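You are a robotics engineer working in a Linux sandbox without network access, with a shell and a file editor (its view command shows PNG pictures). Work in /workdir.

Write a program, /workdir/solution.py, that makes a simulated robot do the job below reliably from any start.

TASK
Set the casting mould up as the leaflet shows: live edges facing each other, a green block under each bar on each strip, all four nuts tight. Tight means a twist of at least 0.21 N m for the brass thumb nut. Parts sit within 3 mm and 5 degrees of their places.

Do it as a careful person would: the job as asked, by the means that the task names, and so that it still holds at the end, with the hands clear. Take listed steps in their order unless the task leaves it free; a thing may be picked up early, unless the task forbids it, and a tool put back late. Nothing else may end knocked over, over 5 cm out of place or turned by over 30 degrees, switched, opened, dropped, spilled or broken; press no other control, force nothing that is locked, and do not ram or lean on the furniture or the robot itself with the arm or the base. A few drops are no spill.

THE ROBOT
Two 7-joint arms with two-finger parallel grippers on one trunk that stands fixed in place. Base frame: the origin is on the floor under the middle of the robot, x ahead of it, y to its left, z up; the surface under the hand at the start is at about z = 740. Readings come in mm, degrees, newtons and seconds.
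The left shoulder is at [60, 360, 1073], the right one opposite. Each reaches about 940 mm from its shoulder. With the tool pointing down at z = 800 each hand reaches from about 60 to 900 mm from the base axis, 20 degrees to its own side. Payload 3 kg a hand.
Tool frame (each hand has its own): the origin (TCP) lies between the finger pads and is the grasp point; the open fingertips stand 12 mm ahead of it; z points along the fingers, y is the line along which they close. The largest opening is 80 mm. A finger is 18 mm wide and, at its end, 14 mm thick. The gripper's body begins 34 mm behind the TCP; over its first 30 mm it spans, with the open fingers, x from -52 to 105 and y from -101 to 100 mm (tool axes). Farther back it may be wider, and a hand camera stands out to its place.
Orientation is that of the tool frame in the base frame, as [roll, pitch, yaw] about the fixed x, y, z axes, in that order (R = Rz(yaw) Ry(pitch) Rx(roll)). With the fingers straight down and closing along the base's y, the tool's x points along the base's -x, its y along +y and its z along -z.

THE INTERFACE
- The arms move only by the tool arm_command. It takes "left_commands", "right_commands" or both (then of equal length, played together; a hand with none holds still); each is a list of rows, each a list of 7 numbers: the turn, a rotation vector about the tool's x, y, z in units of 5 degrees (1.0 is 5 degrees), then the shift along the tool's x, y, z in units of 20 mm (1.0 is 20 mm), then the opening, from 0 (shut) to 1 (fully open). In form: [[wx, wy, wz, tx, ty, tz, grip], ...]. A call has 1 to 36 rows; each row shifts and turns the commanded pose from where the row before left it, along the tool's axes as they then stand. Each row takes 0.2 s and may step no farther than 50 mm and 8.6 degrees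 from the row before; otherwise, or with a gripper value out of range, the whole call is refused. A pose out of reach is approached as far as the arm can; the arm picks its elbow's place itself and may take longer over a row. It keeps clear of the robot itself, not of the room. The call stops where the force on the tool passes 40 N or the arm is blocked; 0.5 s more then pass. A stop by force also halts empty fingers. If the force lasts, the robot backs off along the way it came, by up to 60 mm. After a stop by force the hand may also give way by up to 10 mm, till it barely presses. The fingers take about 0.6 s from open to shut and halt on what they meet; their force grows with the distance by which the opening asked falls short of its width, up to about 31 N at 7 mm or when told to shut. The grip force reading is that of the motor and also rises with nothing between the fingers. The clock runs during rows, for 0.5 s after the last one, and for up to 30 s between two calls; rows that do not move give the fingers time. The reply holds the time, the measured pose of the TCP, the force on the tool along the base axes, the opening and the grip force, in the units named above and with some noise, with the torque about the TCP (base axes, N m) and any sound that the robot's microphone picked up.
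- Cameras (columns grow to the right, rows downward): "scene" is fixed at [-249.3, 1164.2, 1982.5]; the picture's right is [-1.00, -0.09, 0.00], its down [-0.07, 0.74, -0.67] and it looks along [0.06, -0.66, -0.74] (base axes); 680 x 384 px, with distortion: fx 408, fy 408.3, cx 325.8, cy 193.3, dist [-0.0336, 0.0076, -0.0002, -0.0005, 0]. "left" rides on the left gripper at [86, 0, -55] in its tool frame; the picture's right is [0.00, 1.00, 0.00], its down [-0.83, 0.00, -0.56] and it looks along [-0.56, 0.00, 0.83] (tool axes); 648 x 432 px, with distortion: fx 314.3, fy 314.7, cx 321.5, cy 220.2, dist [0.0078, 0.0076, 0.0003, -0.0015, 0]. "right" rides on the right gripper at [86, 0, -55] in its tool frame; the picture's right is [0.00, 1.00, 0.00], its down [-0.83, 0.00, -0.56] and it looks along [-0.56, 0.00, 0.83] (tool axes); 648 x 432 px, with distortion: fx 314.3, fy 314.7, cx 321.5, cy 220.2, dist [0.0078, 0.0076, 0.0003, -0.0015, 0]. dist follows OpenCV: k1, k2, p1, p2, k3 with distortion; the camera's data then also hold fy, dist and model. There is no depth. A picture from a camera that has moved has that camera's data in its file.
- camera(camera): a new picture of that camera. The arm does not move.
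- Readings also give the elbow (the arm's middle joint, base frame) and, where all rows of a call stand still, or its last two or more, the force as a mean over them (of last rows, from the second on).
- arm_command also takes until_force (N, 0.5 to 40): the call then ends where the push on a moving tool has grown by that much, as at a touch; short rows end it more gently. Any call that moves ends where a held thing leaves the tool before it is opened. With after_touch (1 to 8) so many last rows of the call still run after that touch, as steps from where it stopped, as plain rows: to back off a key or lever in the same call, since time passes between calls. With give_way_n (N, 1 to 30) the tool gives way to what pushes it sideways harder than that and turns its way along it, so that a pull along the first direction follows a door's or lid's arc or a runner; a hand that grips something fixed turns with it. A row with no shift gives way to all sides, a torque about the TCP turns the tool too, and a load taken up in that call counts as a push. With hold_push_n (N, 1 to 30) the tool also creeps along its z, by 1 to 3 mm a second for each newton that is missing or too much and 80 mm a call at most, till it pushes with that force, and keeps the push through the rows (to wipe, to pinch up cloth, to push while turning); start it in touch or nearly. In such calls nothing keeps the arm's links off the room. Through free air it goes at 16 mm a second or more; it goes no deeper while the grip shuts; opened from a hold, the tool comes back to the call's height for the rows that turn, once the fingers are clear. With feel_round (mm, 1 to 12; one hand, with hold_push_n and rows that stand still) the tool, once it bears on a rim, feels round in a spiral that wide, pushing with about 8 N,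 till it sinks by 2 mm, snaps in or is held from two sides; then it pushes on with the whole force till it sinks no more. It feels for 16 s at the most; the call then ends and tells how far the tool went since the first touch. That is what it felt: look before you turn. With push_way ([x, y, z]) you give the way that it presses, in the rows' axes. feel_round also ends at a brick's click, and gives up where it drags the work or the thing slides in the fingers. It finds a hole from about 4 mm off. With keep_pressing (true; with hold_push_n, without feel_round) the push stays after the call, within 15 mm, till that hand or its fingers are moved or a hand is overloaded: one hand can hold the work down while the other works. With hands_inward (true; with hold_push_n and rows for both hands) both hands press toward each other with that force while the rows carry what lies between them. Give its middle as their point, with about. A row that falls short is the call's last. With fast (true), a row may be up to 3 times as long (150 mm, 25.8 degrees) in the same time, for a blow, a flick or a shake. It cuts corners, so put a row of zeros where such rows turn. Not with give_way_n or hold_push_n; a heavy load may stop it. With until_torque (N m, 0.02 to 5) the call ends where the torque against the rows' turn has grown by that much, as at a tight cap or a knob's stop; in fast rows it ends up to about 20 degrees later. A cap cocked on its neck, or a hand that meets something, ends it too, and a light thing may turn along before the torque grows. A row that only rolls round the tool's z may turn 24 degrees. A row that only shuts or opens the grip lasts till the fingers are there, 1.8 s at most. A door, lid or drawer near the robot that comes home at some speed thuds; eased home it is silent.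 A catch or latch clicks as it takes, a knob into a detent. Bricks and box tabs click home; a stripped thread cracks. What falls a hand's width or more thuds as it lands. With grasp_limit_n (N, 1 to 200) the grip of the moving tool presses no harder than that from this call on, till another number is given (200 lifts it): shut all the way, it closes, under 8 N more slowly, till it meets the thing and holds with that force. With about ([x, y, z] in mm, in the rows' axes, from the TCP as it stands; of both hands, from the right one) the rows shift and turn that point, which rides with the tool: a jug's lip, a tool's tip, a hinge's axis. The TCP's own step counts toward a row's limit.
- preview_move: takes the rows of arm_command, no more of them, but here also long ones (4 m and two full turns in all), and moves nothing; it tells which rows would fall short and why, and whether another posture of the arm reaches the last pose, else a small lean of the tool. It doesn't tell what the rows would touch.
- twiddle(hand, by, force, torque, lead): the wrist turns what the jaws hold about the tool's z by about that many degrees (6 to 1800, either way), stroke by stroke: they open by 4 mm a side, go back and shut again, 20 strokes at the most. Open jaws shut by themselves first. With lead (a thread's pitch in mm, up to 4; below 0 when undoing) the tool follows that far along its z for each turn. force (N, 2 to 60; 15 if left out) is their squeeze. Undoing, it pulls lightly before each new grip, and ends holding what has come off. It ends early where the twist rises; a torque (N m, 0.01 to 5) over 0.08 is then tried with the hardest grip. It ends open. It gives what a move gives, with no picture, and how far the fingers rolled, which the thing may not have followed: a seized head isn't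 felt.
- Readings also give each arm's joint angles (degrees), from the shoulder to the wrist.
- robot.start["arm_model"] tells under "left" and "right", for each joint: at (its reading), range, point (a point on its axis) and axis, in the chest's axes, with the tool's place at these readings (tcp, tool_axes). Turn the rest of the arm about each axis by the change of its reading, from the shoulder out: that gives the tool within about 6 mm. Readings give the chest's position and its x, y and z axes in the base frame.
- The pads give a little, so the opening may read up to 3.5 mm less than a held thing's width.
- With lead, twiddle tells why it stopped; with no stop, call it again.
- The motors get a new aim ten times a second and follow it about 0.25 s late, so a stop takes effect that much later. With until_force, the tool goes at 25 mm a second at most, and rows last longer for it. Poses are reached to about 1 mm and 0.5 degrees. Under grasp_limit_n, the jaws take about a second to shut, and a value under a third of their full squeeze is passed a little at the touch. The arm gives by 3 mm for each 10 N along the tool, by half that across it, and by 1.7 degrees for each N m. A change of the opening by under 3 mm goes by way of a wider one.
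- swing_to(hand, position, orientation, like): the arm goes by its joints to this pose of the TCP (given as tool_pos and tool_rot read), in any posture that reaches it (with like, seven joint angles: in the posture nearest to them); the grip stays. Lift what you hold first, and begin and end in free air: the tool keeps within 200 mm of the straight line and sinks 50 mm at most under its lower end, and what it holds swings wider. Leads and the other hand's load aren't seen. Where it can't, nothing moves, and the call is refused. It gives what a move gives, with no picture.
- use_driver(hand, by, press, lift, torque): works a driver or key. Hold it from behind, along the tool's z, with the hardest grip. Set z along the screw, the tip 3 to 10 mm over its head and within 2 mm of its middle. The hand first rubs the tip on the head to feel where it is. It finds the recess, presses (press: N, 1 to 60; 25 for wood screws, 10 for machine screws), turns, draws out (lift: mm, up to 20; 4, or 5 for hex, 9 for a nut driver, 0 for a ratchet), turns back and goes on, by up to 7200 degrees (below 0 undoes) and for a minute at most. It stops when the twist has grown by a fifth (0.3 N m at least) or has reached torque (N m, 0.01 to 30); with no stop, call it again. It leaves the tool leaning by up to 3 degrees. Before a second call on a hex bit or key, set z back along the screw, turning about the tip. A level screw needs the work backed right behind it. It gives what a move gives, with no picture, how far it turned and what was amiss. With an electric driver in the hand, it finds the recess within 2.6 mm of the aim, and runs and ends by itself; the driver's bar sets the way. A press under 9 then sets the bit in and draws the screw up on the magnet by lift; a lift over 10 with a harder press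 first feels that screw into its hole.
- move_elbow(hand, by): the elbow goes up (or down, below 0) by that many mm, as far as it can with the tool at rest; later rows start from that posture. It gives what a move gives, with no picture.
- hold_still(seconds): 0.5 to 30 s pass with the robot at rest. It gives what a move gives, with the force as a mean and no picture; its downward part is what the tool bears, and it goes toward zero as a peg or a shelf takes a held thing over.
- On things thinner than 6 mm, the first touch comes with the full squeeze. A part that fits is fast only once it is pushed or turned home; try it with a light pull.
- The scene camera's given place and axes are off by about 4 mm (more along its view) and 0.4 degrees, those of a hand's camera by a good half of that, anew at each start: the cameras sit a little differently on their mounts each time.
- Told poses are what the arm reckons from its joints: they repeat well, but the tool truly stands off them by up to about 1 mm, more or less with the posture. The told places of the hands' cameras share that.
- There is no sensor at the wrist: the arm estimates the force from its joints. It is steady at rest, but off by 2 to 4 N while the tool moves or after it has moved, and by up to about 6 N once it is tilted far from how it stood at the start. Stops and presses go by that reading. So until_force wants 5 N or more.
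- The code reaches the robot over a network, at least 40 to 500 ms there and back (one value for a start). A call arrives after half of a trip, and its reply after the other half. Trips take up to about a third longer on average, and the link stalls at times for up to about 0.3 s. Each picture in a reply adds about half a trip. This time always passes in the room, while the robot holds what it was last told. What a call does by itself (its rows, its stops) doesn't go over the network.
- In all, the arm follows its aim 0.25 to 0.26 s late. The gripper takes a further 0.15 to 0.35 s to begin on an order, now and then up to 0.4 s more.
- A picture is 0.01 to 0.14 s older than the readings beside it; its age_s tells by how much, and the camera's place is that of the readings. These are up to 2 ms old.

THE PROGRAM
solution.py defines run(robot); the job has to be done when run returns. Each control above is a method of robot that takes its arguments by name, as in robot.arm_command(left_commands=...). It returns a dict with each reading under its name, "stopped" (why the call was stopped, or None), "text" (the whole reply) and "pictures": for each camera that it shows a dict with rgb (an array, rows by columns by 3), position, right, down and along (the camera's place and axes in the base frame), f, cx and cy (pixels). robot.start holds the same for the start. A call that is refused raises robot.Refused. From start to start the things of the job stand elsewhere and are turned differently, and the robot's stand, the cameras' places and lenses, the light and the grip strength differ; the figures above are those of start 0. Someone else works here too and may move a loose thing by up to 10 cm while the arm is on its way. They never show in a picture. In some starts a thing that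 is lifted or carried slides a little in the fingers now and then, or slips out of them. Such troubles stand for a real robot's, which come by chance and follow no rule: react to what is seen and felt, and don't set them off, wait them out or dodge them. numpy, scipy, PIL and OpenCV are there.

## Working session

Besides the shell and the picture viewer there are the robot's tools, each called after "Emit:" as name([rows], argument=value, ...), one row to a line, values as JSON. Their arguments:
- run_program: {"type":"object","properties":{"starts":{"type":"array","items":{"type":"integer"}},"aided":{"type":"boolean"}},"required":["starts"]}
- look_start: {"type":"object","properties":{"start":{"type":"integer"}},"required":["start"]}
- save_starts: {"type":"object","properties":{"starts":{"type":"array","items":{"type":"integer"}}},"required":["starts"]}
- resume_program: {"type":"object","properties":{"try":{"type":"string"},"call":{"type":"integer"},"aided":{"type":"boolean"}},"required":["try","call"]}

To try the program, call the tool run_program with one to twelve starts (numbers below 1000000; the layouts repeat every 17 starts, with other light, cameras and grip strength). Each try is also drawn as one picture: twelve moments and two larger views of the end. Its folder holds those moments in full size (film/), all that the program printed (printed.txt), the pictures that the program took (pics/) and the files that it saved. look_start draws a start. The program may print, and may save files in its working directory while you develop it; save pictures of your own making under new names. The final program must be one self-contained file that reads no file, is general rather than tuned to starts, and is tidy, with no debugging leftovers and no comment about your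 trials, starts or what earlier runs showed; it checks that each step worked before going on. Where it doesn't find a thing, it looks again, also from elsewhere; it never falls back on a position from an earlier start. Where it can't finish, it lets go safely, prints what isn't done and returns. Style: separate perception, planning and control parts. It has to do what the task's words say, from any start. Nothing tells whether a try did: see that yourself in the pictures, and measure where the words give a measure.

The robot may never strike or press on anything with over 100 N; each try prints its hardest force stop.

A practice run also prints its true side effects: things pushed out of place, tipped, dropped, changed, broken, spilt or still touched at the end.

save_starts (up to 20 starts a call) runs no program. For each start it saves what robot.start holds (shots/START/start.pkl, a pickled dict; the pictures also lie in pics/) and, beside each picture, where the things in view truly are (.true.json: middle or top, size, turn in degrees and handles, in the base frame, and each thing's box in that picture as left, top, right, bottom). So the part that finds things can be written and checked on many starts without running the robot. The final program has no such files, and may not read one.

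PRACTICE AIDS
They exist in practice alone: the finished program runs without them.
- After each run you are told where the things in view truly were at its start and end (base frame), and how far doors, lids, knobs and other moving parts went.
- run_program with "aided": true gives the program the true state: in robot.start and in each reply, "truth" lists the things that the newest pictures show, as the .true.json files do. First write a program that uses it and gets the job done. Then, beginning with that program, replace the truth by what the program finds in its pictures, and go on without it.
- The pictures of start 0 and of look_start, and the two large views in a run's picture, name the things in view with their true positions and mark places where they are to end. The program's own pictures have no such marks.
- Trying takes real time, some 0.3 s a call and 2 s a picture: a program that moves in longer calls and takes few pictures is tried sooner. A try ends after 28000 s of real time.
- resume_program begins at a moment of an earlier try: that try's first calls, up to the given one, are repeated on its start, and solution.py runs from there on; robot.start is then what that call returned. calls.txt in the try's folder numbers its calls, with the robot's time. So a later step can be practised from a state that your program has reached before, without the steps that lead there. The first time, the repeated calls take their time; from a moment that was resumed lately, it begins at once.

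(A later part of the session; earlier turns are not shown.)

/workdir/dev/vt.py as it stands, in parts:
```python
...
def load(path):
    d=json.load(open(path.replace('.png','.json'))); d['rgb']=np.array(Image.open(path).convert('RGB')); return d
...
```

```bash
cd /workdir && awk '/plan nut/{f=1} f' runs/022_start8/printed.txt | cut -c1-170 | head -150
```

```text
[387|686] plan nut [722.7 415.7 747.8] h45.0 t2.6 left c5 hold[0.  0.  8.5] p0 tw[40.2  0.   0. ] -> slot [437.2  83.  823. ]
[395|703]  confirm nut [723.6 417.  746.8] h45.0 t0.9 s0.80 d[ 1.6  0.4 -1.   1.7 -1.4  0. ] ERR[ 0.6  1.  -0.2] t0
[395|703] plan nut [723.6 417.  747.6] h45.0 t0.9 left c5 hold[0.  0.  8.5] p0 tw[40.1 -0.  -0. ] -> slot [437.2  83.  823. ]
[398|710]   lower gap -0.1 xy [ 0.2 -0.5] F [-1.1  0.7 -0.7] T [-3.9 -2.  -0.2] 
[399|712]   close w 28.5 F [-1.4  0.1 -0.5] Tz 0.09
[403|719]  held nut s0.89 n43 d(tool)[0.5 0.5 0.7] rot[-0.1  0.1 -0. ] in tool [0.7 0.6 9.1] ERR[-0.1  0.5  1. ] t0
[403|719]  base [519.3  34.5 757.6] h-85.7 t0.0 d [ 0.   0.9 -0.  -0.4]  ERR[ 0.3  0.5 -0.4] t0
[405|723]   lower gap 0.8 xy [-0.4 -0.2] F [-0.5 -1.2 -0.9] T [-4.  -1.  -0.1] 
[406|725]   roll 123 tw -64 z 839.2 w 28.5 F [-2.9  0.4  0.2] Tz 0.12 stopped in row 4 (left hand): the torque grew by the amount asked; the
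[410|732]   close w 28.5 F [-0.4  0.7  0.5] Tz 0.13
[411|736]   roll 240 tw -111 z 839.7 w 28.5 F [-0.8  1.  -0.2] Tz 0.06 
[415|745]   close w 27.3 F [-0.6  1.1  0.2] Tz 0.02
[416|746]   roll 236 tw 69 z 839.3 w 26.7 F [ 0.8  1.3 -0.3] Tz 0.22 stopped in row 3 (left hand): the torque grew by the amount asked; the
[420|752]   close w 28.2 F [2.2 0.5 1. ] Tz 0.05
[421|756]   roll 247 tw -110 z 838.1 w 26.7 F [ 2.5  1.8 -1.7] Tz 0.01 
[425|764]   close w 27.9 F [-1.9  0.3 -0.3] Tz 0.09
[426|767]   roll 235 tw -110 z 837.1 w 26.7 F [ 2.5  1.9 -0.5] Tz -0.03 
[430|775]   close w 27.9 F [-0.5  0.6 -0.2] Tz 0.06
[431|779]   roll 233 tw -52 z 836.3 w 26.7 F [-2.4  1.2 -0.8] Tz -0.15 stopped in row 9 (left hand): the torque grew by the amount asked; the
[435|786]   close w 27.0 F [-0.7 -0.2  0.1] Tz 0.04
[436|789]   roll 239 tw -109 z 836.5 w 26.7 F [-1.   1.7 -0.1] Tz -0.05 
[440|797]   close w 27.9 F [-0.6  0.9  0.1] Tz 0.09
[441|800]   roll 234 tw -109 z 835.3 w 26.7 F [-3.2 -0.2  0.7] Tz 0.01 
[445|808]   close w 27.9 F [-0.3  0.8  0. ] Tz -0.02
[446|811]   roll 233 tw -47 z 834.9 w 26.7 F [-1.9  2.5 -0.2] Tz 0.02 stopped in row 9 (left hand): the torque grew by the amount asked; the
[449|816]   close w 28.5 F [-1.2  0.9 -1.7] Tz -0.06
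[450|821]   roll 80 tw -96 z 834.8 w 28.5 F [-2.2  1.8 -0.1] Tz -0.07 
[454|829]   close w 28.8 F [ 0.2 -0.2  0.1] Tz 0.11
[455|832]   roll 235 tw -109 z 834.2 w 28.8 F [-3.9  1.9  1.1] Tz -0.03 
[459|840]   close w 28.8 F [-1.   2.  -0.7] Tz -0.07
[460|842]   roll 233 tw 39 z 833.6 w 28.8 F [-0.7  0.5 -1.2] Tz 0.08 stopped in row 4 (left hand): the torque grew by the amount asked; the
[463|847]   close w 28.5 F [-0.8  0.5 -1.5] Tz 0.14
[464|852]   roll 80 tw -35 z 833.5 w 28.5 F [-2.8  0.8  1.2] Tz -0.03 
[468|859]   close w 27.6 F [-2.8  0.8 -0.4] Tz -0.06
[469|861]   roll 239 tw 35 z 833.5 w 26.7 F [-0.3  1.5 -0.2] Tz 0.10 stopped in row 5 (left hand): the torque grew by the amount asked; the
[472|865]   close w 26.4 F [ 0.   1.1 -0.4] Tz 0.11
[473|870]   roll 80 tw -39 z 833.2 w 26.4 F [-1.5  0.8 -0.5] Tz 0.09 
[477|878]   close w 28.5 F [-0.9  0.5 -0.2] Tz -0.08
[478|880]   roll 239 tw 52 z 833.3 w 28.5 F [-0.6  0.8 -0.5] Tz 0.00 stopped in row 5 (left hand): the torque grew by the amount asked; the
[481|884]   close w 28.2 F [-0.3  1.3 -0.3] Tz 0.06
[482|890]   roll 80 tw -22 z 833.1 w 28.2 F [ 0.4  1.4 -0.2] Tz 0.08 
[486|896]   close w 27.3 F [-0.8  1.7  0.1] Tz -0.01
[487|898]   roll 239 tw 81 z 833.2 w 26.7 F [-0.3  0.9 -0.9] Tz -0.06 stopped in row 3 (left hand): the torque grew by the amount asked; the
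[490|902]   close w 26.4 F [-1.1  0.8 -0.7] Tz -0.11
[491|908]   roll 80 tw 7 z 833.0 w 26.4 F [1.  0.5 0.2] Tz -0.16 
[495|915]   close w 28.5 F [-1.5  0.6 -0.6] Tz 0.09
[496|918]   roll 242 tw -105 z 833.2 w 28.8 F [0.1 0.7 0.1] Tz 0.10 
[500|925]   close w 28.5 F [-1.6  0.5 -0.5] Tz -0.02
a nut won't run down its stud
[508|936]  confirm nut [437.8  83.5 820.4] h134.9 t5.2 s0.82 d[  -0.    -0.6   -3.2    3.3   -5.9 -139.4] ERR[ 0.8 -0.5 -0.6] t0
[513|946]   lower gap -0.1 xy [ 0.7 -0.6] F [0.  1.  0.2] T [-1.7  0.3  0.6] 
[514|948]   close w 28.2 F [-3.1  1.2  0.7] Tz 0.12
[515|950]   roll 120 tw -115 z 831.0 w 26.7 F [-5.2  3.2  0.2] Tz 0.13 
[519|958]   close w 28.5 F [-3.7  4.3  0.3] Tz -0.07
[520|961]   roll 233 tw 28 z 830.9 w 26.7 F [ 0.4  1.6 -0.4] Tz 0.17 stopped in row 5 (left hand): the torque grew by the amount asked; the
[523|965]   close w 26.4 F [ 0.5  1.2 -0.4] Tz 0.11
[524|970]   roll 80 tw -45 z 830.7 w 26.4 F [-4.   0.6  0.2] Tz 0.10 
[528|978]   close w 27.9 F [-0.6 -0.2 -1. ] Tz -0.06
[529|979]   roll 237 tw 102 z 831.9 w 28.5 F [-0.3  1.1 -1.3] Tz 0.06 stopped in row 2 (left hand): the torque grew by the amount asked; the
[532|983]   close w 28.2 F [-0.9  0.  -1.6] Tz 0.02
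[533|989]   roll 80 tw 39 z 831.7 w 26.7 F [ 0.1  0.6 -0.5] Tz 0.09 stopped in row 18 (left hand): the torque grew by the amount asked; th
[537|995]   close w 27.6 F [ 0.1 -0.5  0.7] Tz -0.15
[538|996]   roll 244 tw 107 z 831.8 w 28.5 F [-1.3  1.2 -0.1] Tz 0.03 stopped in row 2 (left hand): the torque grew by the amount asked; the
[541|1000]   close w 27.9 F [-0.8  2.   0. ] Tz 0.01
[542|1004]   roll 80 tw 80 z 831.7 w 27.0 F [-1.4  0.8  0. ] Tz 0.04 stopped in row 8 (left hand): the torque grew by the amount asked; the
[546|1010]   close w 27.3 F [-0.8  0.9 -0.3] Tz 0.15
[547|1014]   roll 247 tw -106 z 830.9 w 28.5 F [-1.6  4.  -0.4] Tz -0.06 
[551|1021]   close w 28.8 F [ 0.7  6.2 -0.1] Tz -0.07
[552|1024]   roll 232 tw 25 z 831.7 w 28.8 F [ 0.   0.8 -0.7] Tz 0.03 stopped in row 5 (left hand): the torque grew by the amount asked; the
[555|1028]   close w 28.2 F [-0.6  1.5 -0.5] Tz -0.04
[556|1034]   roll 80 tw -49 z 831.2 w 27.6 F [-3.5  2.6 -0.5] Tz 0.26 
[560|1041]   close w 28.5 F [-2.9  4.4  0. ] Tz -0.09
[561|1043]   roll 238 tw 72 z 831.6 w 28.8 F [-0.4  1.8 -1.2] Tz 0.07 stopped in row 4 (left hand): the torque grew by the amount asked; the
[564|1047]   close w 28.2 F [-0.8  0.6 -0.9] Tz 0.01
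[565|1053]   roll 80 tw -2 z 831.5 w 27.0 F [-4.9 -0.4  0.2] Tz 0.24 
[569|1060]   close w 28.2 F [-1.6  4.5 -0.1] Tz 0.21
[570|1064]   roll 241 tw -108 z 830.8 w 28.5 F [-2.2  4.3  0.4] Tz -0.01 
[574|1071]   close w 28.8 F [-4.3  3.2 -0.1] Tz 0.13
[575|1075]   roll 234 tw -109 z 831.0 w 28.5 F [-1.9  4.5 -0.6] Tz -0.16 
[579|1084]   close w 28.8 F [-1.5  2.9 -1.3] Tz 0.03
[580|1085]   roll 234 tw 71 z 831.2 w 28.5 F [ 0.4  1.9 -0.9] Tz -0.08 stopped in row 4 (left hand): the torque grew by the amount asked; the
[583|1090]   close w 28.2 F [-0.2  0.2 -1.3] Tz -0.14
[584|1096]   roll 80 tw -2 z 830.8 w 26.7 F [-3.9 -1.4  0.4] Tz 0.22 
[588|1103]   close w 28.2 F [-1.1  3.9 -0.4] Tz -0.09
[589|1105]   roll 240 tw 76 z 830.8 w 27.9 F [0.7 2.4 0. ] Tz -0.01 stopped in row 3 (left hand): the torque grew by the amount asked; the
[592|1109]   close w 27.6 F [-0.1  0.6  0.2] Tz 0.07
[593|1115]   roll 80 tw 2 z 831.4 w 26.4 F [-0.7  1.  -0.3] Tz -0.04 
[597|1122]   close w 28.2 F [-0.6  0.6  0.1] Tz -0.17
[598|1124]   roll 242 tw 33 z 831.7 w 28.2 F [ 0.6  0.7 -0.1] Tz 0.02 stopped in row 6 (left hand): the torque grew by the amount asked; the
[601|1128]   close w 27.9 F [ 0.7 -0.4 -0.4] Tz 0.01
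[602|1132]   roll 80 tw -1 z 831.7 w 26.7 F [-0.4  1.4 -0.6] Tz 0.22 stopped in row 11 (left hand): the torque grew by the amount asked; th
[606|1138]   close w 28.2 F [-0.7  0.3 -1. ] Tz 0.01
[607|1142]   roll 242 tw -23 z 831.2 w 28.5 F [-1.2  1.7  0.3] Tz 0.01 stopped in row 8 (left hand): the torque grew by the amount asked; the
[610|1147]   close w 28.2 F [-1.1  1.7  0.6] Tz -0.10
[611|1149]   roll 80 tw -41 z 831.3 w 26.4 F [ 0.   0.1 -1.7] Tz 0.09 stopped in row 8 (left hand): the torque grew by the amount asked; the
[615|1156]   close w 28.5 F [-0.6  0.4 -1.2] Tz 0.03
[616|1158]   roll 238 tw 83 z 831.4 w 27.0 F [0.3 2.5 0.6] Tz 0.10 stopped in row 2 (left hand): the torque grew by the amount asked; the
[619|1162]   close w 26.7 F [-0.5  1.6  0.3] Tz 0.00
[620|1168]   roll 80 tw 8 z 831.7 w 27.3 F [ 3.8  2.1 -0.1] Tz -0.16 
[624|1176]   close w 28.2 F [ 1.  -1.7 -0.5] Tz 0.01
[625|1177]   roll 242 tw 78 z 831.9 w 28.2 F [ 0.7  1.4 -0.7] Tz 0.03 stopped in row 4 (left hand): the torque grew by the amount asked; the
[628|1181]   close w 27.9 F [-0.2  0.3 -1.1] Tz 0.18
[629|1186]   roll 80 tw 3 z 832.4 w 26.4 F [ 1.8  1.5 -0.8] Tz 0.19 
[633|1193]   close w 28.2 F [-1.5  0.7 -2.4] Tz -0.13
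a nut won't run down its stud
[641|1204]  confirm nut [435.   87.5 819.5] h-0.0 t2.7 s0.80 d[-4.  -2.8 -3.5 -2.1 -2.1 85.8] ERR[ 1.   0.5 -0.5] t0
a nut is not on its stud
[641|1204] plan nut [435.   87.5 819.5] h-0.0 t2.7 left c5 hold[0.  0.  8.5] p0 tw[81.  0. -0.] -> slot [438.1  83.7 823. ]
[647|1212]  confirm nut [434.7  87.5 819.7] h-0.0 t2.7 s0.82 d[-0.2 -0.   0.2  0.1  0.7 -0. ] ERR[ 0.7  0.5 -0.3] t0
[647|1212] plan nut [434.7  87.5 819.7] h-0.0 t2.7 left c5 hold[0.  0.  8.5] p0 tw[81.  0. -0.] -> slot [438.1  83.7 823. ]
[650|1222]   lower gap 0.1 xy [-0.  -0.6] F [-1.1  0.4 -0.6] T [-0.7  0.1  0.5] 
[651|1224]   close w 27.0 F [-0.8  0.9 -0.9] Tz 0.11
[652|1226] STOP stopped in row 3 (left hand): the held thing left the tool; the commanded pose is now the measured one
lifting a nut failed: stopped in row 3 (left hand): the held thing left the tool; the commanded pose is now the measured one
[664|1241]  base [513.   37.8 758. ] h-87.0 t0.0 d [-3.8 -5.6  0.4 -1.2]  ERR[ 0.  -0.2 -0. ] t0
[664|1241] missing {'nut': 1}
[690|1278] missing {}
[690|1278] plan nut [377.9 397.6 748.4] h0.1 t6.9 left c6 hold[0.  0.  8.5] p0 tw[38.2 -0.8 -6.9] -> slot [433.2  88.8 823.4]
[698|1297]  confirm nut [377.6 397.8 746.6] h-0.0 t1.2 s0.83 d[-0.5  0.2 -1.8 -1.2  7.2  0. ] ERR[ 0.6  0.8 -0.4] t0
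[698|1297] plan nut [377.6 397.8 747.7] h-0.0 t1.2 left c4 hold[0.  0.  8.5] p0 tw[38.2  0.   0. ] -> slot [433.2  88.8 823.4]
[701|1304]   lower gap -0.3 xy [ 0.2 -0.1] F [-1.4  1.2 -0.6] T [-4.1 -1.7  2.7] 
[702|1306]   close w 28.2 F [-1.6  0.9 -0.7] Tz 0.23
[706|1313]  held nut s0.65 n38 d(tool)[0.6 0.6 0.8] rot[-0.   0.1  0. ] in tool [0.8 0.6 9. ] ERR[0.1 1.1 0.6] t1
[708|1317]   lower gap 3.7 xy [ 0.1 -0.4] F [ 0.5  0.6 -0.1] T [-1.4  2.2 -0.2] stopped in row 9 (
[709|1319]   roll 105 tw -29 z 843.5 w 28.2 F [-0.8  0.3 -1.5] Tz -0.12 stopped in row 2 (left hand): the torque grew by the amount asked; the
[713|1326]   close w 28.2 F [ 0.1  0.  -0.7] Tz 0.05
[714|1329]   roll 231 tw -102 z 839.9 w 26.7 F [-0.5  0.9 -1.4] Tz 0.19 
[718|1336]   close w 26.7 F [-1.3  0.5  2. ] Tz 0.11
[719|1339]   roll 228 tw -103 z 839.9 w 26.7 F [-1.8 -0.4  2.6] Tz 0.05 
[723|1346]   close w 26.7 F [-1.1  0.6 -0.6] Tz -0.06
[724|1348]   roll 227 tw 82 z 838.4 w 28.8 F [-0.7  1.1 -1.4] Tz -0.08 stopped in row 3 (left hand): the torque grew by the amount asked; the
[728|1354]   close w 28.8 F [-3.5  2.2 -0.4] Tz 0.04
[729|1358]   roll 244 tw -99 z 838.5 w 28.8 F [-3.1  1.4 -0.4] Tz -0.17 
[733|1365]   close w 28.8 F [-1.4  1.5 -0.9] Tz 0.06
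[734|1368]   roll 227 tw -103 z 837.7 w 28.8 F [-1.3  0.2 -0.1] Tz 0.08 
[738|1376]   close w 28.8 F [-2.1  1.1 -1.3] Tz 0.07
[739|1379]   roll 228 tw -102 z 837.1 w 26.7 F [-2.3  3.8  0.3] Tz 0.04 
[743|1387]   close w 27.0 F [-4.2  4.1  0.1] Tz 0.02
[744|1388]   roll 227 tw 95 z 836.4 w 27.9 F [-0.6 -1.1 -1.3] Tz 0.18 stopped in row 2 (left hand): the torque grew by the amount asked; the
[748|1394]   close w 28.8 F [-0.4  0.9 -1.7] Tz 0.03
[749|1396]   roll 247 tw 0 z 836.2 w 28.2 F [-0.4  2.3 -0.5] Tz -0.05 stopped in row 8 (left hand): the torque grew by the amount asked; the
[753|1403]   close w 26.7 F [-1.5  1.9 -0.4] Tz -0.02
[754|1404]   roll 234 tw 104 z 836.4 w 26.7 F [ 1.   1.6 -1. ] Tz 0.01 stopped in row 2 (left hand): the torque grew by the amount asked; the
[758|1410]   close w 28.8 F [-0.9  1.2  1.2] Tz -0.09
[759|1412]   roll 247 tw 47 z 835.9 w 28.8 F [ 0.6  0.9 -0.3] Tz 0.19 stopped in row 6 (left hand): the torque grew by the amount asked; the
[763|1419]   close w 28.5 F [-0.5  0.2 -0.1] Tz -0.14
[764|1423]   roll 240 tw -102 z 835.8 w 28.8 F [-0.1  1.6  0.7] Tz -0.02 
[768|1430]   close w 28.8 F [-0.3  1.4 -1.6] Tz 0.06
[769|1434]   roll 229 tw -103 z 835.5 w 28.8 F [-0.1  0.7  0.7] Tz 0.08 
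[773|1441]   close w 28.8 F [-0.5 -0.4 -1.3] Tz 0.16
```

```bash
cd /workdir && for r in 015 016 017 018; do echo == $r; wc -l runs/${r}_start1/printed.txt; done; tail -50 runs/018_start1/printed.txt | cut -c1-200; tail -60 runs/018_start1/solution.py | cut -c1-200
```

```text
== 015
25 runs/015_start1/printed.txt
== 016
13 runs/016_start1/printed.txt
== 017
68 runs/017_start1/printed.txt
== 018
103 runs/018_start1/printed.txt


















































        """Go through the poses; False if something stopped the arm."""
        self.send(rows_between([self.aim, *poses] + [poses[-1]] * rest, self.grip, step), **options)
        self.aim = self.pose if self.stopped else poses[-1]
        return not self.stopped

    def reaches(self, *poses):
        rows = rows_between([self.aim, *poses], self.grip, 400.0, 60.0)
        return "every row is in reach" in self.robot.preview_move(**{f"{self.side}_commands": rows})["text"]

    def open_to(self, width, **options):
        self.grip = float(np.clip(width / FULL_OPENING, 0.0, 1.0))
        self.move(self.aim, rest=1, **options)

    def look(self):
        picture = self.robot.camera(camera=self.side)["pictures"][self.side]
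        return View(picture, self.pose, self.width, self.mount)

np.set_printoptions(precision=2,suppress=True,linewidth=200)
DOWN=np.diag([-1.,1,-1,1])
def tool(p,yaw=0,lean=0): return shift(*p)@turn(z=yaw)@turn(y=lean)@DOWN
NOM=shift(85.7,0,-54.2); NOM[:3,:3]=np.array([[0,1,0],[-0.8265,0,-0.5629],[-0.5629,0,0.8265]]).T
def viewpose(target,yaw,lean,d):
    T=tool((0,0,0),yaw,lean); C=T@NOM
    T[:3,3]=np.array(target)-C[:3,2]*d-C[:3,3]; return T
def rep(a,tag,target=None):
    t=a.aim if target is None else target
    print(tag,'err',(a.pose[:3,3]-t[:3,3]),rotation_vector(a.pose@inverse(t)),'F',a.force,'T',a.torque,'w',a.width,a.stopped)
SH={'left':np.array([60.,360,1073]),'right':np.array([60.,-360,1073])}
def polar(side,P,c=None):
    d=P[:2,3]-SH[side][:2]; th=math.degrees(math.atan2(d[1],d[0]))
    Q=turn(z=-th)@P@DOWN; U=upright(Q); c=c if c is not None else -45 if side=='left' else 45
    return np.r_[np.hypot(*d),th,P[2,3],wrap(heading(U)-c)+c,rotation_vector(Q@inverse(U))[:2]]
def unpolar(side,c):
    return shift(*SH[side][:2],0)@turn(z=c[1])@shift(c[0],0,c[2])@turn(c[4],c[5],0)@turn(z=c[3])@DOWN
def go(a,T,**kw):
    c0,c1=polar(a.side,a.aim,a.joints[6]),polar(a.side,T)
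    n=int(max(distance(a.aim,T)/42,abs(c1[3]+c1[1]-c0[3]-c0[1])/7.5,np.abs(c1[4:]-c0[4:]).max()/6))+1
    ok=a.move(*[unpolar(a.side,c0+(c1-c0)*i/n) for i in range(1,n+1)],**kw)
    if distance(a.pose,T)>5: print('NOT THERE',a.side,T[:3,3],a.pose[:3,3],a.stopped,a.joints)
    return ok
def short(t): return ' | '.join(l for l in t.split('\n') if not l.startswith(('left_','right_','chest','left joints','right joints')))
def calibrate(L,B,yaws):
    vs=[]
    for yaw in yaws:
        go(L,viewpose(B[:3,3],yaw,8,270),rest=2); vs.append(L.look())
    f=fit_shape('base',B,vs,(5,5,.6,.05,.05,3),8,mount=L.mount); L.mount.calibrated=True; B=f.pose
    print('base',B[:3,3],heading(B),f.support,pose_error(np.eye(4),L.mount.correction)); return B
def run(robot):
    L=Arm(robot,'left'); R=Arm(robot,'right'); L.grip=44/80; 
    print(L.pose[:3,3],L.width,L.joints)
    c=polar('left',L.pose); c[3]=90; c[4:]=0; c[2]-=4
    go(L,unpolar('left',c)); T=L.aim; print(L.joints)
    for i in range(3):
        r=robot.hold_still(seconds=1); L.read(r); print('still',L.torque)
    L.open_to(0); rep(L,'grip')
    for i in range(36):
        r=robot.arm_command(left_commands=[[0,0,7/5,0,0,0,0]]+[[0]*7]*2); L.read(r)
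        print(7*(i+1),L.torque,L.force,L.width,round(L.joints[6],1),[l for l in r['text'].split('\n') if 'heard' in l or 'mean torque' in l],L.stopped)
        if i%8==7: L.look()
    print('\n'*60)
```

```bash
cd /workdir && tail -45 runs/017_start1/printed.txt | cut -c1-200;  ls runs/022_start3/pics | tail -5; ls runs/022_start3/film
```

```text
right_elbow: [-43.2, -365.2, 1382.9]
chest position: [0.1, -0.0, 1073.0]
chest axes: [[1.0, 0.0, 0.0], [0.0, 1.0, 0.0], [0.0, 0.0, 1.0]]
grip err [-0.4 -0.4  1.2] [ 0.19 -0.25 12.87] F [-2.5  0.4 -0.6] T [-0.17  0.16 -0.05] w 27.3 None
7 [-0.15  0.13 -0.06] [-2.6  0.3 -0.7] 27.3 -208.6 [] None
14 [-0.15  0.15 -0.04] [-2.5  0.3 -0.6] 27.3 -208.7 [] None
21 [-0.15  0.14 -0.04] [-2.6  0.3 -0.6] 27.3 -208.7 [] None
28 [-0.15  0.15 -0.03] [-2.5  0.3 -0.6] 27.3 -208.7 [] None
35 [-0.15  0.15 -0.03] [-2.6  0.2 -0.6] 27.3 -208.7 [] None
42 [-0.17  0.15 -0.03] [-2.7  0.3 -0.6] 27.3 -208.7 [] None
49 [-0.16  0.13 -0.03] [-2.7  0.2 -0.7] 27.3 -208.7 [] None
56 [-0.16  0.14 -0.04] [-2.6  0.2 -0.6] 27.3 -208.7 [] None
63 [-0.13  0.17 -0.05] [-2.6  0.2 -0.6] 27.3 -208.7 [] None
70 [-0.14  0.15 -0.06] [-2.6  0.3 -0.7] 27.3 -208.7 [] None
77 [-0.13  0.14 -0.06] [-2.6  0.3 -0.6] 27.3 -208.7 [] None
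84 [-0.13  0.14 -0.06] [-2.6  0.2 -0.6] 27.3 -208.7 [] None
91 [-0.12  0.13 -0.05] [-2.6  0.2 -0.7] 27.3 -208.7 [] None
98 [-0.13  0.13 -0.05] [-2.6  0.2 -0.6] 27.3 -208.7 [] None
105 [-0.13  0.12 -0.05] [-2.6  0.3 -0.6] 27.3 -208.7 [] None
112 [-0.11  0.11 -0.05] [-2.6  0.2 -0.5] 27.3 -208.7 [] None
119 [-0.11  0.14 -0.03] [-2.5  0.2 -0.4] 27.3 -208.7 [] None
126 [-0.13  0.13 -0.03] [-2.6  0.3 -0.5] 27.3 -208.7 [] None
133 [-0.13  0.14 -0.03] [-2.6  0.1 -0.5] 27.3 -208.7 [] None
140 [-0.11  0.12 -0.04] [-2.6  0.  -0.5] 27.3 -208.7 [] None
147 [-0.09  0.12 -0.03] [-2.7  0.1 -0.4] 27.3 -208.7 [] None
154 [-0.11  0.11 -0.02] [-2.7  0.  -0.5] 27.3 -208.7 [] None
161 [-0.11  0.11 -0.03] [-2.7  0.1 -0.5] 27.3 -208.7 [] None
168 [-0.09  0.1  -0.04] [-2.7  0.1 -0.5] 27.3 -208.7 [] None
175 [-0.08  0.13 -0.05] [-2.5 -0.1 -0.5] 27.3 -208.7 [] None
182 [-0.09  0.11 -0.05] [-2.7  0.1 -0.5] 27.3 -208.7 [] None
189 [-0.1   0.11 -0.03] [-2.6  0.  -0.5] 27.3 -208.7 [] None
196 [-0.1   0.13 -0.04] [-2.5  0.1 -0.5] 27.3 -208.7 [] None
203 [-0.08  0.13 -0.04] [-2.6  0.1 -0.5] 27.3 -208.7 [] None
210 [-0.08  0.13 -0.05] [-2.6  0.1 -0.5] 27.3 -208.7 [] None
217 [-0.06  0.13 -0.06] [-2.5  0.1 -0.5] 27.3 -208.7 [] None
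224 [-0.06  0.13 -0.05] [-2.5  0.  -0.5] 27.3 -208.7 [] None
231 [-0.07  0.11 -0.03] [-2.5  0.1 -0.5] 27.3 -208.7 [] None
238 [-0.06  0.12 -0.03] [-2.4 -0.1 -0.5] 27.3 -208.7 [] None
245 [-0.06  0.11 -0.04] [-2.5  0.1 -0.4] 27.3 -208.7 [] None
252 [-0.04  0.1  -0.02] [-2.4  0.1 -0.5] 27.3 -208.7 [] None
259 [-0.02  0.1  -0.04] [-2.4  0.  -0.5] 27.3 -208.7 [] None
266 [-0.02  0.09 -0.03] [-2.3  0.  -0.5] 27.3 -208.7 [] None
273 [-0.01  0.1  -0.02] [-2.3  0.1 -0.6] 27.3 -208.7 [] None
280 [ 0.    0.11 -0.03] [-2.3  0.1 -0.5] 27.3 -208.7 [] None
[{'name': 'brass thumb nut', 'centre': [321.0, 227.0, 747.0], 'size': [29.0, 29.0, 15.0], 'yaw': 146.0, 'tilt': 0, 'foot_top_z': [740.0, 755.0]}, {'name': 'brass thumb nut', 'centre': [632.0, 442.0, 7
668_left.png
671_left.json
671_left.png
674_left.json
674_left.png
00_0s.png
01_36s.png
02_92s.png
03_134s.png
04_190s.png
05_266s.png
06_370s.png
07_514s.png
08_704s.png
09_822s.png
10_965s.png
11_1115s.png
```

```bash
cd /workdir && head -45 runs/018_start1/printed.txt | cut -c1-200; cat runs/016_start1/printed.txt | cut -c1-250; cat runs/015_start1/printed.txt | cut -c1-250
```

```text
[449.8  29.8 835.4] 43.8 [ -20.3   34.9   57.4  131.7  -50.6   39.2 -197.2]
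[ 38.4  18.6   1.9 135.1  -2.   26.5  92. ]
still [-0.2   0.11  0.1 ]
still [-0.25  0.1   0.08]
still [-0.21  0.1   0.09]
grip err [-1.  -0.1 -0.4] [ 0.36 -0.04  0.07] F [-0.9  1.7 -0.5] T [-0.11  0.17  0.01] w 26.4 None
7 [ 0.07  0.08 -0.03] [-0.1  0.1  0. ] 26.4 85.5 [] None
14 [ 0.12 -0.01  0.07] [-0.7 -1.  -0.2] 26.4 79.4 [] None
21 [ 0.03 -0.03  0.  ] [-0.5  0.   0.3] 26.4 72.7 [] None
28 [ 0.01 -0.02 -0.08] [-0.2 -0.5  0.5] 26.4 66.5 [] None
35 [0.05 0.2  0.03] [ 0.5 -1.   0.1] 26.4 60.1 [] None
42 [-0.01  0.05  0.08] [-0.1  0.2  0.2] 26.4 53.5 [] None
49 [ 0.08  0.1  -0.02] [-0.7 -0.4  0.3] 26.4 47.4 [] None
56 [ 0.09 -0.03 -0.07] [-1.4 -0.9  0.6] 26.4 40.8 [] None
63 [-0.11 -0.16  0.11] [-1.1 -0.2 -0.6] 26.4 34.7 [] None
70 [0.11 0.12 0.05] [ 1.1 -0.7  0.1] 26.4 28.0 [] None
77 [-0.06  0.2  -0.04] [ 0.7 -0.5 -0.5] 26.4 21.8 [] None
84 [0.01 0.08 0.01] [ 0.6 -0.4 -0.2] 26.4 15.6 [] None
91 [ 0.01  0.11 -0.1 ] [ 0.9  0.1 -0.7] 26.4 9.0 [] None
98 [-0.08  0.04 -0.02] [ 0.4  0.  -0.5] 26.4 2.9 [] None
105 [0.04 0.07 0.15] [ 0.4 -0.9 -0.6] 26.4 -3.3 [] None
112 [-0.08  0.02  0.21] [ 0.  -0.4 -0.2] 26.4 -9.4 [] None
119 [0.08 0.04 0.18] [-0.4 -1.2  0.3] 26.4 -15.8 [] None
126 [-0.09 -0.06  0.66] [-0.1 -0.1 -0.5] 27.0 -21.5 [] None
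133 [-0.06  0.06  0.5 ] [0.  2.6 0. ] 27.9 -28.3 [] None
140 [-0.05 -0.03  0.4 ] [-0.8  0.3 -0.2] 28.2 -34.8 [] None
147 [-0.14  0.11  0.26] [ 0.4  0.  -0.7] 28.2 -41.2 [] None
154 [-0.04  0.11 -0.01] [ 0.5  0.3 -0.3] 27.6 -47.7 [] None
161 [ 0.03  0.14 -0.22] [ 0.1  0.7 -0.4] 26.7 -54.2 [] None
168 [-0.13  0.    0.84] [-0.4  1.6 -0.9] 26.4 -58.9 [] None
175 [-0.13  0.14  0.57] [ 0.1  0.6 -0.8] 27.6 -65.4 [] None
182 [-0.12  0.01  0.43] [-1.2 -0.1  1.7] 27.9 -72.2 [] None
189 [-0.11  0.14  0.25] [-0.7 -0.5  2.5] 28.2 -78.6 [] None
196 [-0.02  0.15  0.22] [0.  0.1 2. ] 27.6 -84.9 [] None
203 [-0.03  0.05  0.  ] [-3.   1.   3.3] 26.7 -91.4 [] None
210 [-0.08  0.05  0.44] [-1.1 -0.2  2.8] 26.1 -97.3 [] None
217 [-0.11  0.08  0.57] [ 0.8 -0.5  1.6] 27.0 -103.0 [] None
224 [ 0.06 -0.02  0.51] [-1.1 -0.2  2.9] 27.9 -109.4 [] None
231 [-0.03  0.02  0.36] [ 0.9 -0.3  2.2] 28.2 -115.7 [] None
238 [-0.16 -0.01  0.16] [0.8 0.8 2.3] 27.9 -122.1 [] None
245 [-0.11  0.14  0.11] [1.2 0.6 3.2] 27.3 -128.5 [] None
252 [ 0.    0.11 -0.07] [-2.   0.1  3.3] 26.4 -134.8 [] None



[455.6  26.8 837.9] 27.9 [ 16.1  20.1  22.5 133.4 -15.6  29.1  11.1]
t: 57.6 | fingers rolled: 360.0 | strokes: 3
twiddle err [-1.5  0.8 -0.7] [  0.24  -0.2  179.8 ] F [-0.6  0.7 -0.9] T [-0.05  0.06  0.02] w 44.4 None
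[ -14.9   31.    52.1  131.5  -43.5   36.4 -150.1]
t: 111.7 | fingers rolled: 720.0 | strokes: 5
twiddle err [-4.6  2.3 -1.4] [  0.49  -0.63 178.8 ] F [0.  1.4 0.6] T [-0.25  0.04 -0.08] w 44.4 None
[ -13.7   29.8   50.9  132.2  -41.9   35.7 -152. ]
t: 178.8 | fingers rolled: 950.0 | strokes: 6
twiddle err [-6.1  3.2 -2.4] [ -0.2   -0.77 127.9 ] F [-1.1  0.4 -1.4] T [-0.23 -0.03 -0.1 ] w 43.8 None
[ -20.3   34.9   57.4  131.7  -50.6   39.2 -197.2]
t: 218.1 | fingers rolled: 216.0 | strokes: 4 | stopped: the twist at the wrist rose to the torque asked for
twiddle err [-6.5  4.2 -1.3] [  0.25  -0.6  -73.7 ] F [ 0.1 -0.6  0. ] T [ 0.07 -0.02  0.05] w 43.2 the twist at the wrist rose to the torque asked for
[  6.9  21.   31.  134.8 -23.7  28.7 -56.5]
base [531.63 -28.32 757.89] -90.13290417733154 0.9783715012722646 [-0.79  2.24 -1.65  0.03  0.12  0.08]
nut [442.08 370.95 756.11] 1.2609354787080884 0.8941798941798942 [0.11 0.14 0.19 0.8  0.98 0.1 ]
grasp err [ 0.52 -0.15 -0.81] [ 0.  -0.2 -0. ] F [0.5 0.1 1.4] T [-0.11  0.07  0.01] w 27.9 None
inhand [ 0.62  1.25  0.76  0.85  0.67 -0.  ] 0.6726190476190472 [0.14 0.52 0.35 0.51 0.74 0.1 ]
grip [1.38 0.08 6.4 ]
above err [ 0.63 -0.44  3.19] [ 0.09 -0.21 -0.1 ] F [ 0.9 -0.1 -1.5] T [-0.04  0.21  0.07] w 27.9 None
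base again [ 0.06 -0.23  0.47  0.02 -0.02 -0.01] 0.8961748633879781 [0.05 0.08 0.11 0.04 0.04 0.04]
0 0 [ 0.73 -0.44] [0.43 0.06 0.69] [ 0.7 -0.8 -0.9]
0 1 [-0.27  0.36] [-0.57  0.96 -9.71] [-0.2 -0.3  0.8]
0 -1 [ 0.73 -1.54] [ 0.93 -1.44  0.59] [-0.9 -1.   1. ]
1 0 [ 1.03 -0.34] [ 1.13 -0.14  0.89] [-0.4  0.   0.3]
1 1 [0.03 0.86] [0.13 0.96 0.69] [-0.5 -0.5  0.3]
1 -1 [ 1.03 -1.14] [ 1.43 -1.14  0.69] [ 0.  -0.1  0.4]
-1 0 [-0.37 -0.04] [-1.57  0.06 -9.61] [-0.5  0.7  0.2]
-1 1 [-0.87  0.36] [-0.77  1.16  0.79] [-0.1  0.3 -0.3]
-1 -1 [-0.97 -0.94] [-0.67 -1.14  0.49] [ 0.2 -0.3  0. ]
2 0 [ 1.83 -0.14] [ 2.43 -0.04  0.69] [-0.5 -0.2  0.1]
2 1 [1.83 1.36] [1.93 1.46 0.59] [-1.  -0.1  0.3]
2 -1 [ 1.73 -0.44] [ 2.03 -0.94  0.59] [-0.4  0.6 -1. ]
-2 0 [-2.37 -0.74] [-2.27 -0.14 -0.21] [ 0.2  0.9 -0.1]
-2 1 [-2.37  0.86] [-2.27  1.06 -9.91] [0.  0.2 0.4]
-2 -1 [-1.87 -1.14] [-3.07 -1.54 -9.61] [-4.6  2.9 -0.6]
inhand [-0.59  1.01  0.02  2.34 -1.17  0.  ] 0.6488095238095234 [0.14 0.56 0.35 0.51 0.82 0.1 ]
feel err [ -8.27  -2.54 -10.31] [-0.08 -0.58  3.1 ] F [ 2.1 -0.7  8.5] T [-0.16  0.22  0.  ] w 26.4 None
t: 104.8 | the left tool went since the first touch: [-9.0, -3.0, -0.8]
```

View /workdir/runs/022_start3/film.png

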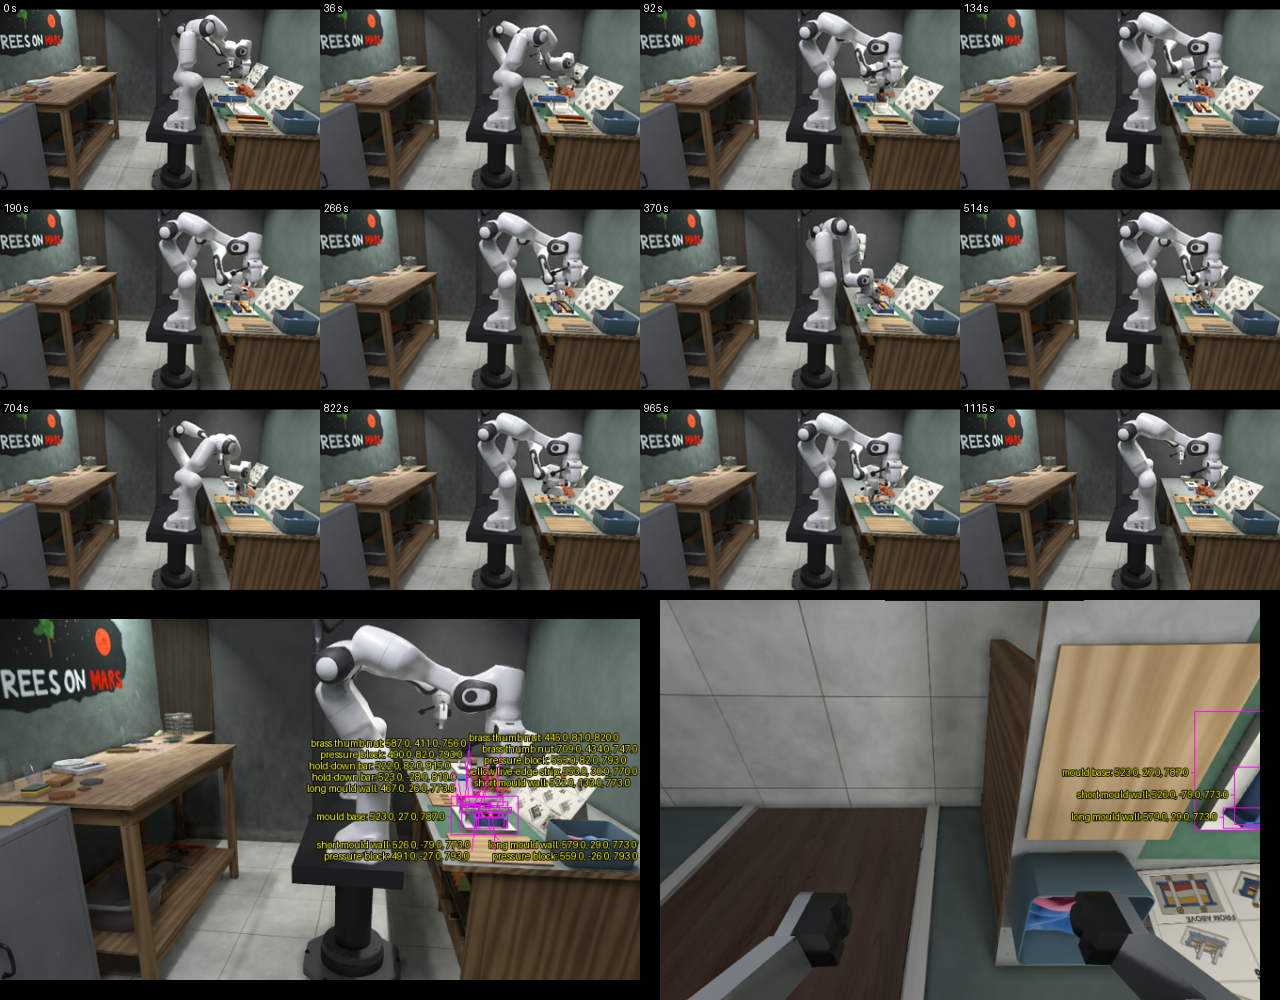

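View /workdir/runs/018_start1/film.png

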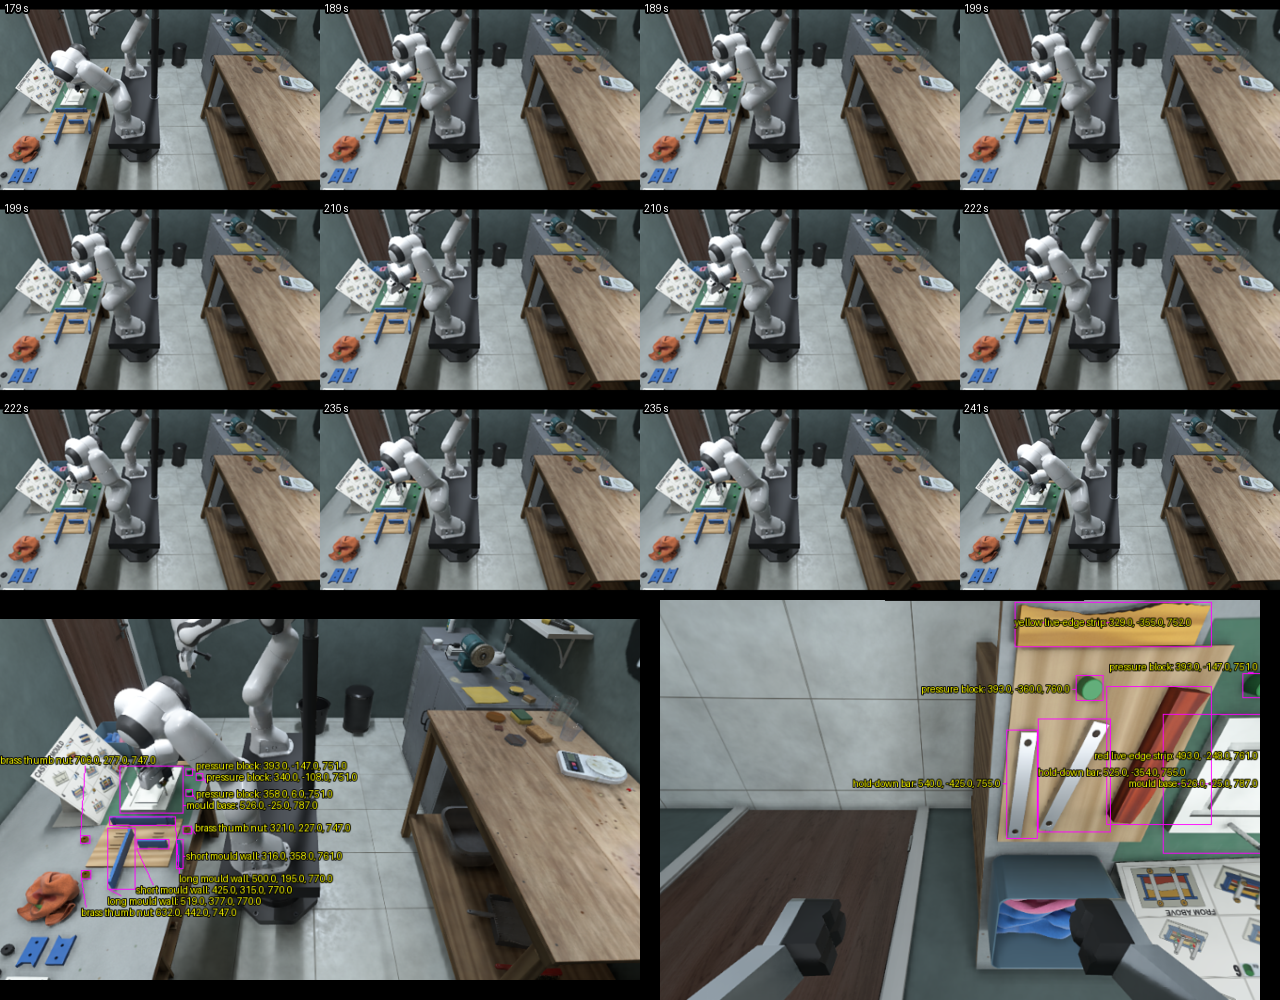

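```bash
cd /workdir && ls runs/022_start3/pics | tail -22 | tr '\n' ' '; grep -o "{'name': 'brass thumb nut'[^}]*}" runs/017_start1/printed.txt; python3 - <<'E'
import pickle
f,j=pickle.load(open('runs/022_start3/fits.pkl','rb'))
for r in f[-3:]:
    print(r['n'],r['what'],r['kind'])
    for t in r['truth'] or []:
        if t['name'] in('brass thumb nut','hold-down bar','pressure block'): print('  ',t)
E
```

```text
534_right.json 534_right.png 537_right.json 537_right.png 546_right.json 546_right.png 553_right.json 553_right.png 556_right.json 556_right.png 561_left.json 561_left.png 564_left.json 564_left.png 575_left.json 575_left.png 668_left.json 668_left.png 671_left.json 671_left.png 674_left.json 674_left.png {'name': 'brass thumb nut', 'centre': [321.0, 227.0, 747.0], 'size': [29.0, 29.0, 15.0], 'yaw': 146.0, 'tilt': 0, 'foot_top_z': [740.0, 755.0]}
{'name': 'brass thumb nut', 'centre': [632.0, 442.0, 747.0], 'size': [29.0, 29.0, 15.0], 'yaw': -95.0, 'tilt': 0, 'foot_top_z': [740.0, 755.0]}
{'name': 'brass thumb nut', 'centre': [706.0, 277.0, 747.0], 'size': [29.0, 29.0, 15.0], 'yaw': -45.0, 'tilt': 0, 'foot_top_z': [740.0, 755.0]}
516 confirm nut
   {'name': 'hold-down bar', 'centre': [528.0, -30.0, 810.0], 'size': [184.0, 22.0, 12.0], 'yaw': -178.0, 'tilt': 0, 'foot_top_z': [804.0, 816.0]}
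   {'name': 'hold-down bar', 'centre': [526.0, 80.0, 810.0], 'size': [184.0, 22.0, 12.0], 'yaw': 2.0, 'tilt': 0, 'foot_top_z': [804.0, 816.0]}
   {'name': 'pressure block', 'centre': [559.0, 80.0, 793.0], 'size': [24.0, 24.0, 22.0], 'yaw': 97.0, 'tilt': 0, 'foot_top_z': [782.0, 804.0]}
   {'name': 'pressure block', 'centre': [563.0, -29.0, 793.0], 'size': [24.0, 24.0, 22.0], 'yaw': -154.0, 'tilt': 0, 'foot_top_z': [782.0, 804.0]}
   {'name': 'pressure block', 'centre': [496.0, -29.0, 793.0], 'size': [24.0, 24.0, 22.0], 'yaw': 134.0, 'tilt': 0, 'foot_top_z': [782.0, 804.0]}
   {'name': 'pressure block', 'centre': [494.0, 80.0, 793.0], 'size': [24.0, 24.0, 22.0], 'yaw': 9.0, 'tilt': 0, 'foot_top_z': [782.0, 804.0]}
   {'name': 'brass thumb nut', 'centre': [381.0, 463.0, 752.0], 'size': [29.0, 29.0, 15.0], 'yaw': -119.0, 'tilt': 54, 'foot_top_z': [733.0, 772.0]}
   {'name': 'brass thumb nut', 'centre': [709.0, 434.0, 747.0], 'size': [29.0, 29.0, 15.0], 'yaw': -128.0, 'tilt': 0, 'foot_top_z': [740.0, 755.0]}
   {'name': 'brass thumb nut', 'centre': [587.0, 411.0, 756.0], 'size': [29.0, 29.0, 15.0], 'yaw': -143.0, 'tilt': 0, 'foot_top_z': [749.0, 764.0]}
526 held nut
   {'name': 'hold-down bar', 'centre': [528.0, -30.0, 810.0], 'size': [184.0, 22.0, 12.0], 'yaw': -178.0, 'tilt': 0, 'foot_top_z': [804.0, 816.0]}
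   {'name': 'hold-down bar', 'centre': [526.0, 80.0, 810.0], 'size': [184.0, 22.0, 12.0], 'yaw': 2.0, 'tilt': 0, 'foot_top_z': [804.0, 816.0]}
   {'name': 'pressure block', 'centre': [559.0, 80.0, 793.0], 'size': [24.0, 24.0, 22.0], 'yaw': 97.0, 'tilt': 0, 'foot_top_z': [782.0, 804.0]}
   {'name': 'pressure block', 'centre': [563.0, -29.0, 793.0], 'size': [24.0, 24.0, 22.0], 'yaw': -154.0, 'tilt': 0, 'foot_top_z': [782.0, 804.0]}
   {'name': 'pressure block', 'centre': [496.0, -29.0, 793.0], 'size': [24.0, 24.0, 22.0], 'yaw': 134.0, 'tilt': 0, 'foot_top_z': [782.0, 804.0]}
   {'name': 'pressure block', 'centre': [494.0, 80.0, 793.0], 'size': [24.0, 24.0, 22.0], 'yaw': 9.0, 'tilt': 0, 'foot_top_z': [782.0, 804.0]}
   {'name': 'brass thumb nut', 'centre': [709.0, 434.0, 747.0], 'size': [29.0, 29.0, 15.0], 'yaw': -128.0, 'tilt': 0, 'foot_top_z': [740.0, 755.0]}
   {'name': 'brass thumb nut', 'centre': [449.0, 78.0, 855.0], 'size': [29.0, 29.0, 15.0], 'yaw': -179.0, 'tilt': 0, 'foot_top_z': [847.0, 863.0]}
619 confirm nut
   {'name': 'hold-down bar', 'centre': [527.0, -30.0, 810.0], 'size': [184.0, 22.0, 12.0], 'yaw': -178.0, 'tilt': 0, 'foot_top_z': [804.0, 816.0]}
   {'name': 'hold-down bar', 'centre': [525.0, 80.0, 812.0], 'size': [184.0, 22.0, 12.0], 'yaw': 2.0, 'tilt': 3, 'foot_top_z': [802.0, 823.0]}
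   {'name': 'pressure block', 'centre': [559.0, 80.0, 793.0], 'size': [24.0, 24.0, 22.0], 'yaw': 97.0, 'tilt': 0, 'foot_top_z': [782.0, 804.0]}
   {'name': 'pressure block', 'centre': [563.0, -28.0, 793.0], 'size': [24.0, 24.0, 22.0], 'yaw': -154.0, 'tilt': 0, 'foot_top_z': [782.0, 804.0]}
   {'name': 'pressure block', 'centre': [495.0, -29.0, 793.0], 'size': [24.0, 24.0, 22.0], 'yaw': 135.0, 'tilt': 0, 'foot_top_z': [782.0, 804.0]}
   {'name': 'pressure block', 'centre': [493.0, 80.0, 793.0], 'size': [24.0, 24.0, 22.0], 'yaw': 10.0, 'tilt': 1, 'foot_top_z': [782.0, 804.0]}
   {'name': 'brass thumb nut', 'centre': [709.0, 434.0, 747.0], 'size': [29.0, 29.0, 15.0], 'yaw': -128.0, 'tilt': 0, 'foot_top_z': [740.0, 755.0]}
   {'name': 'brass thumb nut', 'centre': [448.0, 79.0, 822.0], 'size': [29.0, 29.0, 15.0], 'yaw': 131.0, 'tilt': 0, 'foot_top_z': [815.0, 830.0]}
```

```bash
cd /workdir && ls runs/018_start1/pics runs/016_start1/pics | tr '\n' ' '; cat dev/mont.py
```

```text
runs/016_start1/pics: 032_left.json 032_left.png 035_left.json 035_left.png 038_left.json 038_left.png 041_left.json 041_left.png  runs/018_start1/pics: 041_left.json 041_left.png 058_left.json 058_left.png 068_left.json 068_left.png 078_left.json 078_left.png 088_left.json 088_left.png import sys
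from PIL import Image
# usage: mont.py out cols scale files...
out,cols,sc=sys.argv[1],int(sys.argv[2]),float(sys.argv[3]); f=sys.argv[4:]
ims=[Image.open(x).convert('RGB') for x in f]
w=int(max(i.width for i in ims)*sc);h=int(max(i.height for i in ims)*sc)
W=Image.new('RGB',(w*cols,h*((len(f)+cols-1)//cols)))
for i,im in enumerate(ims): W.paste(im.resize((int(im.width*sc),int(im.height*sc)),Image.LANCZOS),((i%cols)*w,(i//cols)*h))
W.save(out)
```

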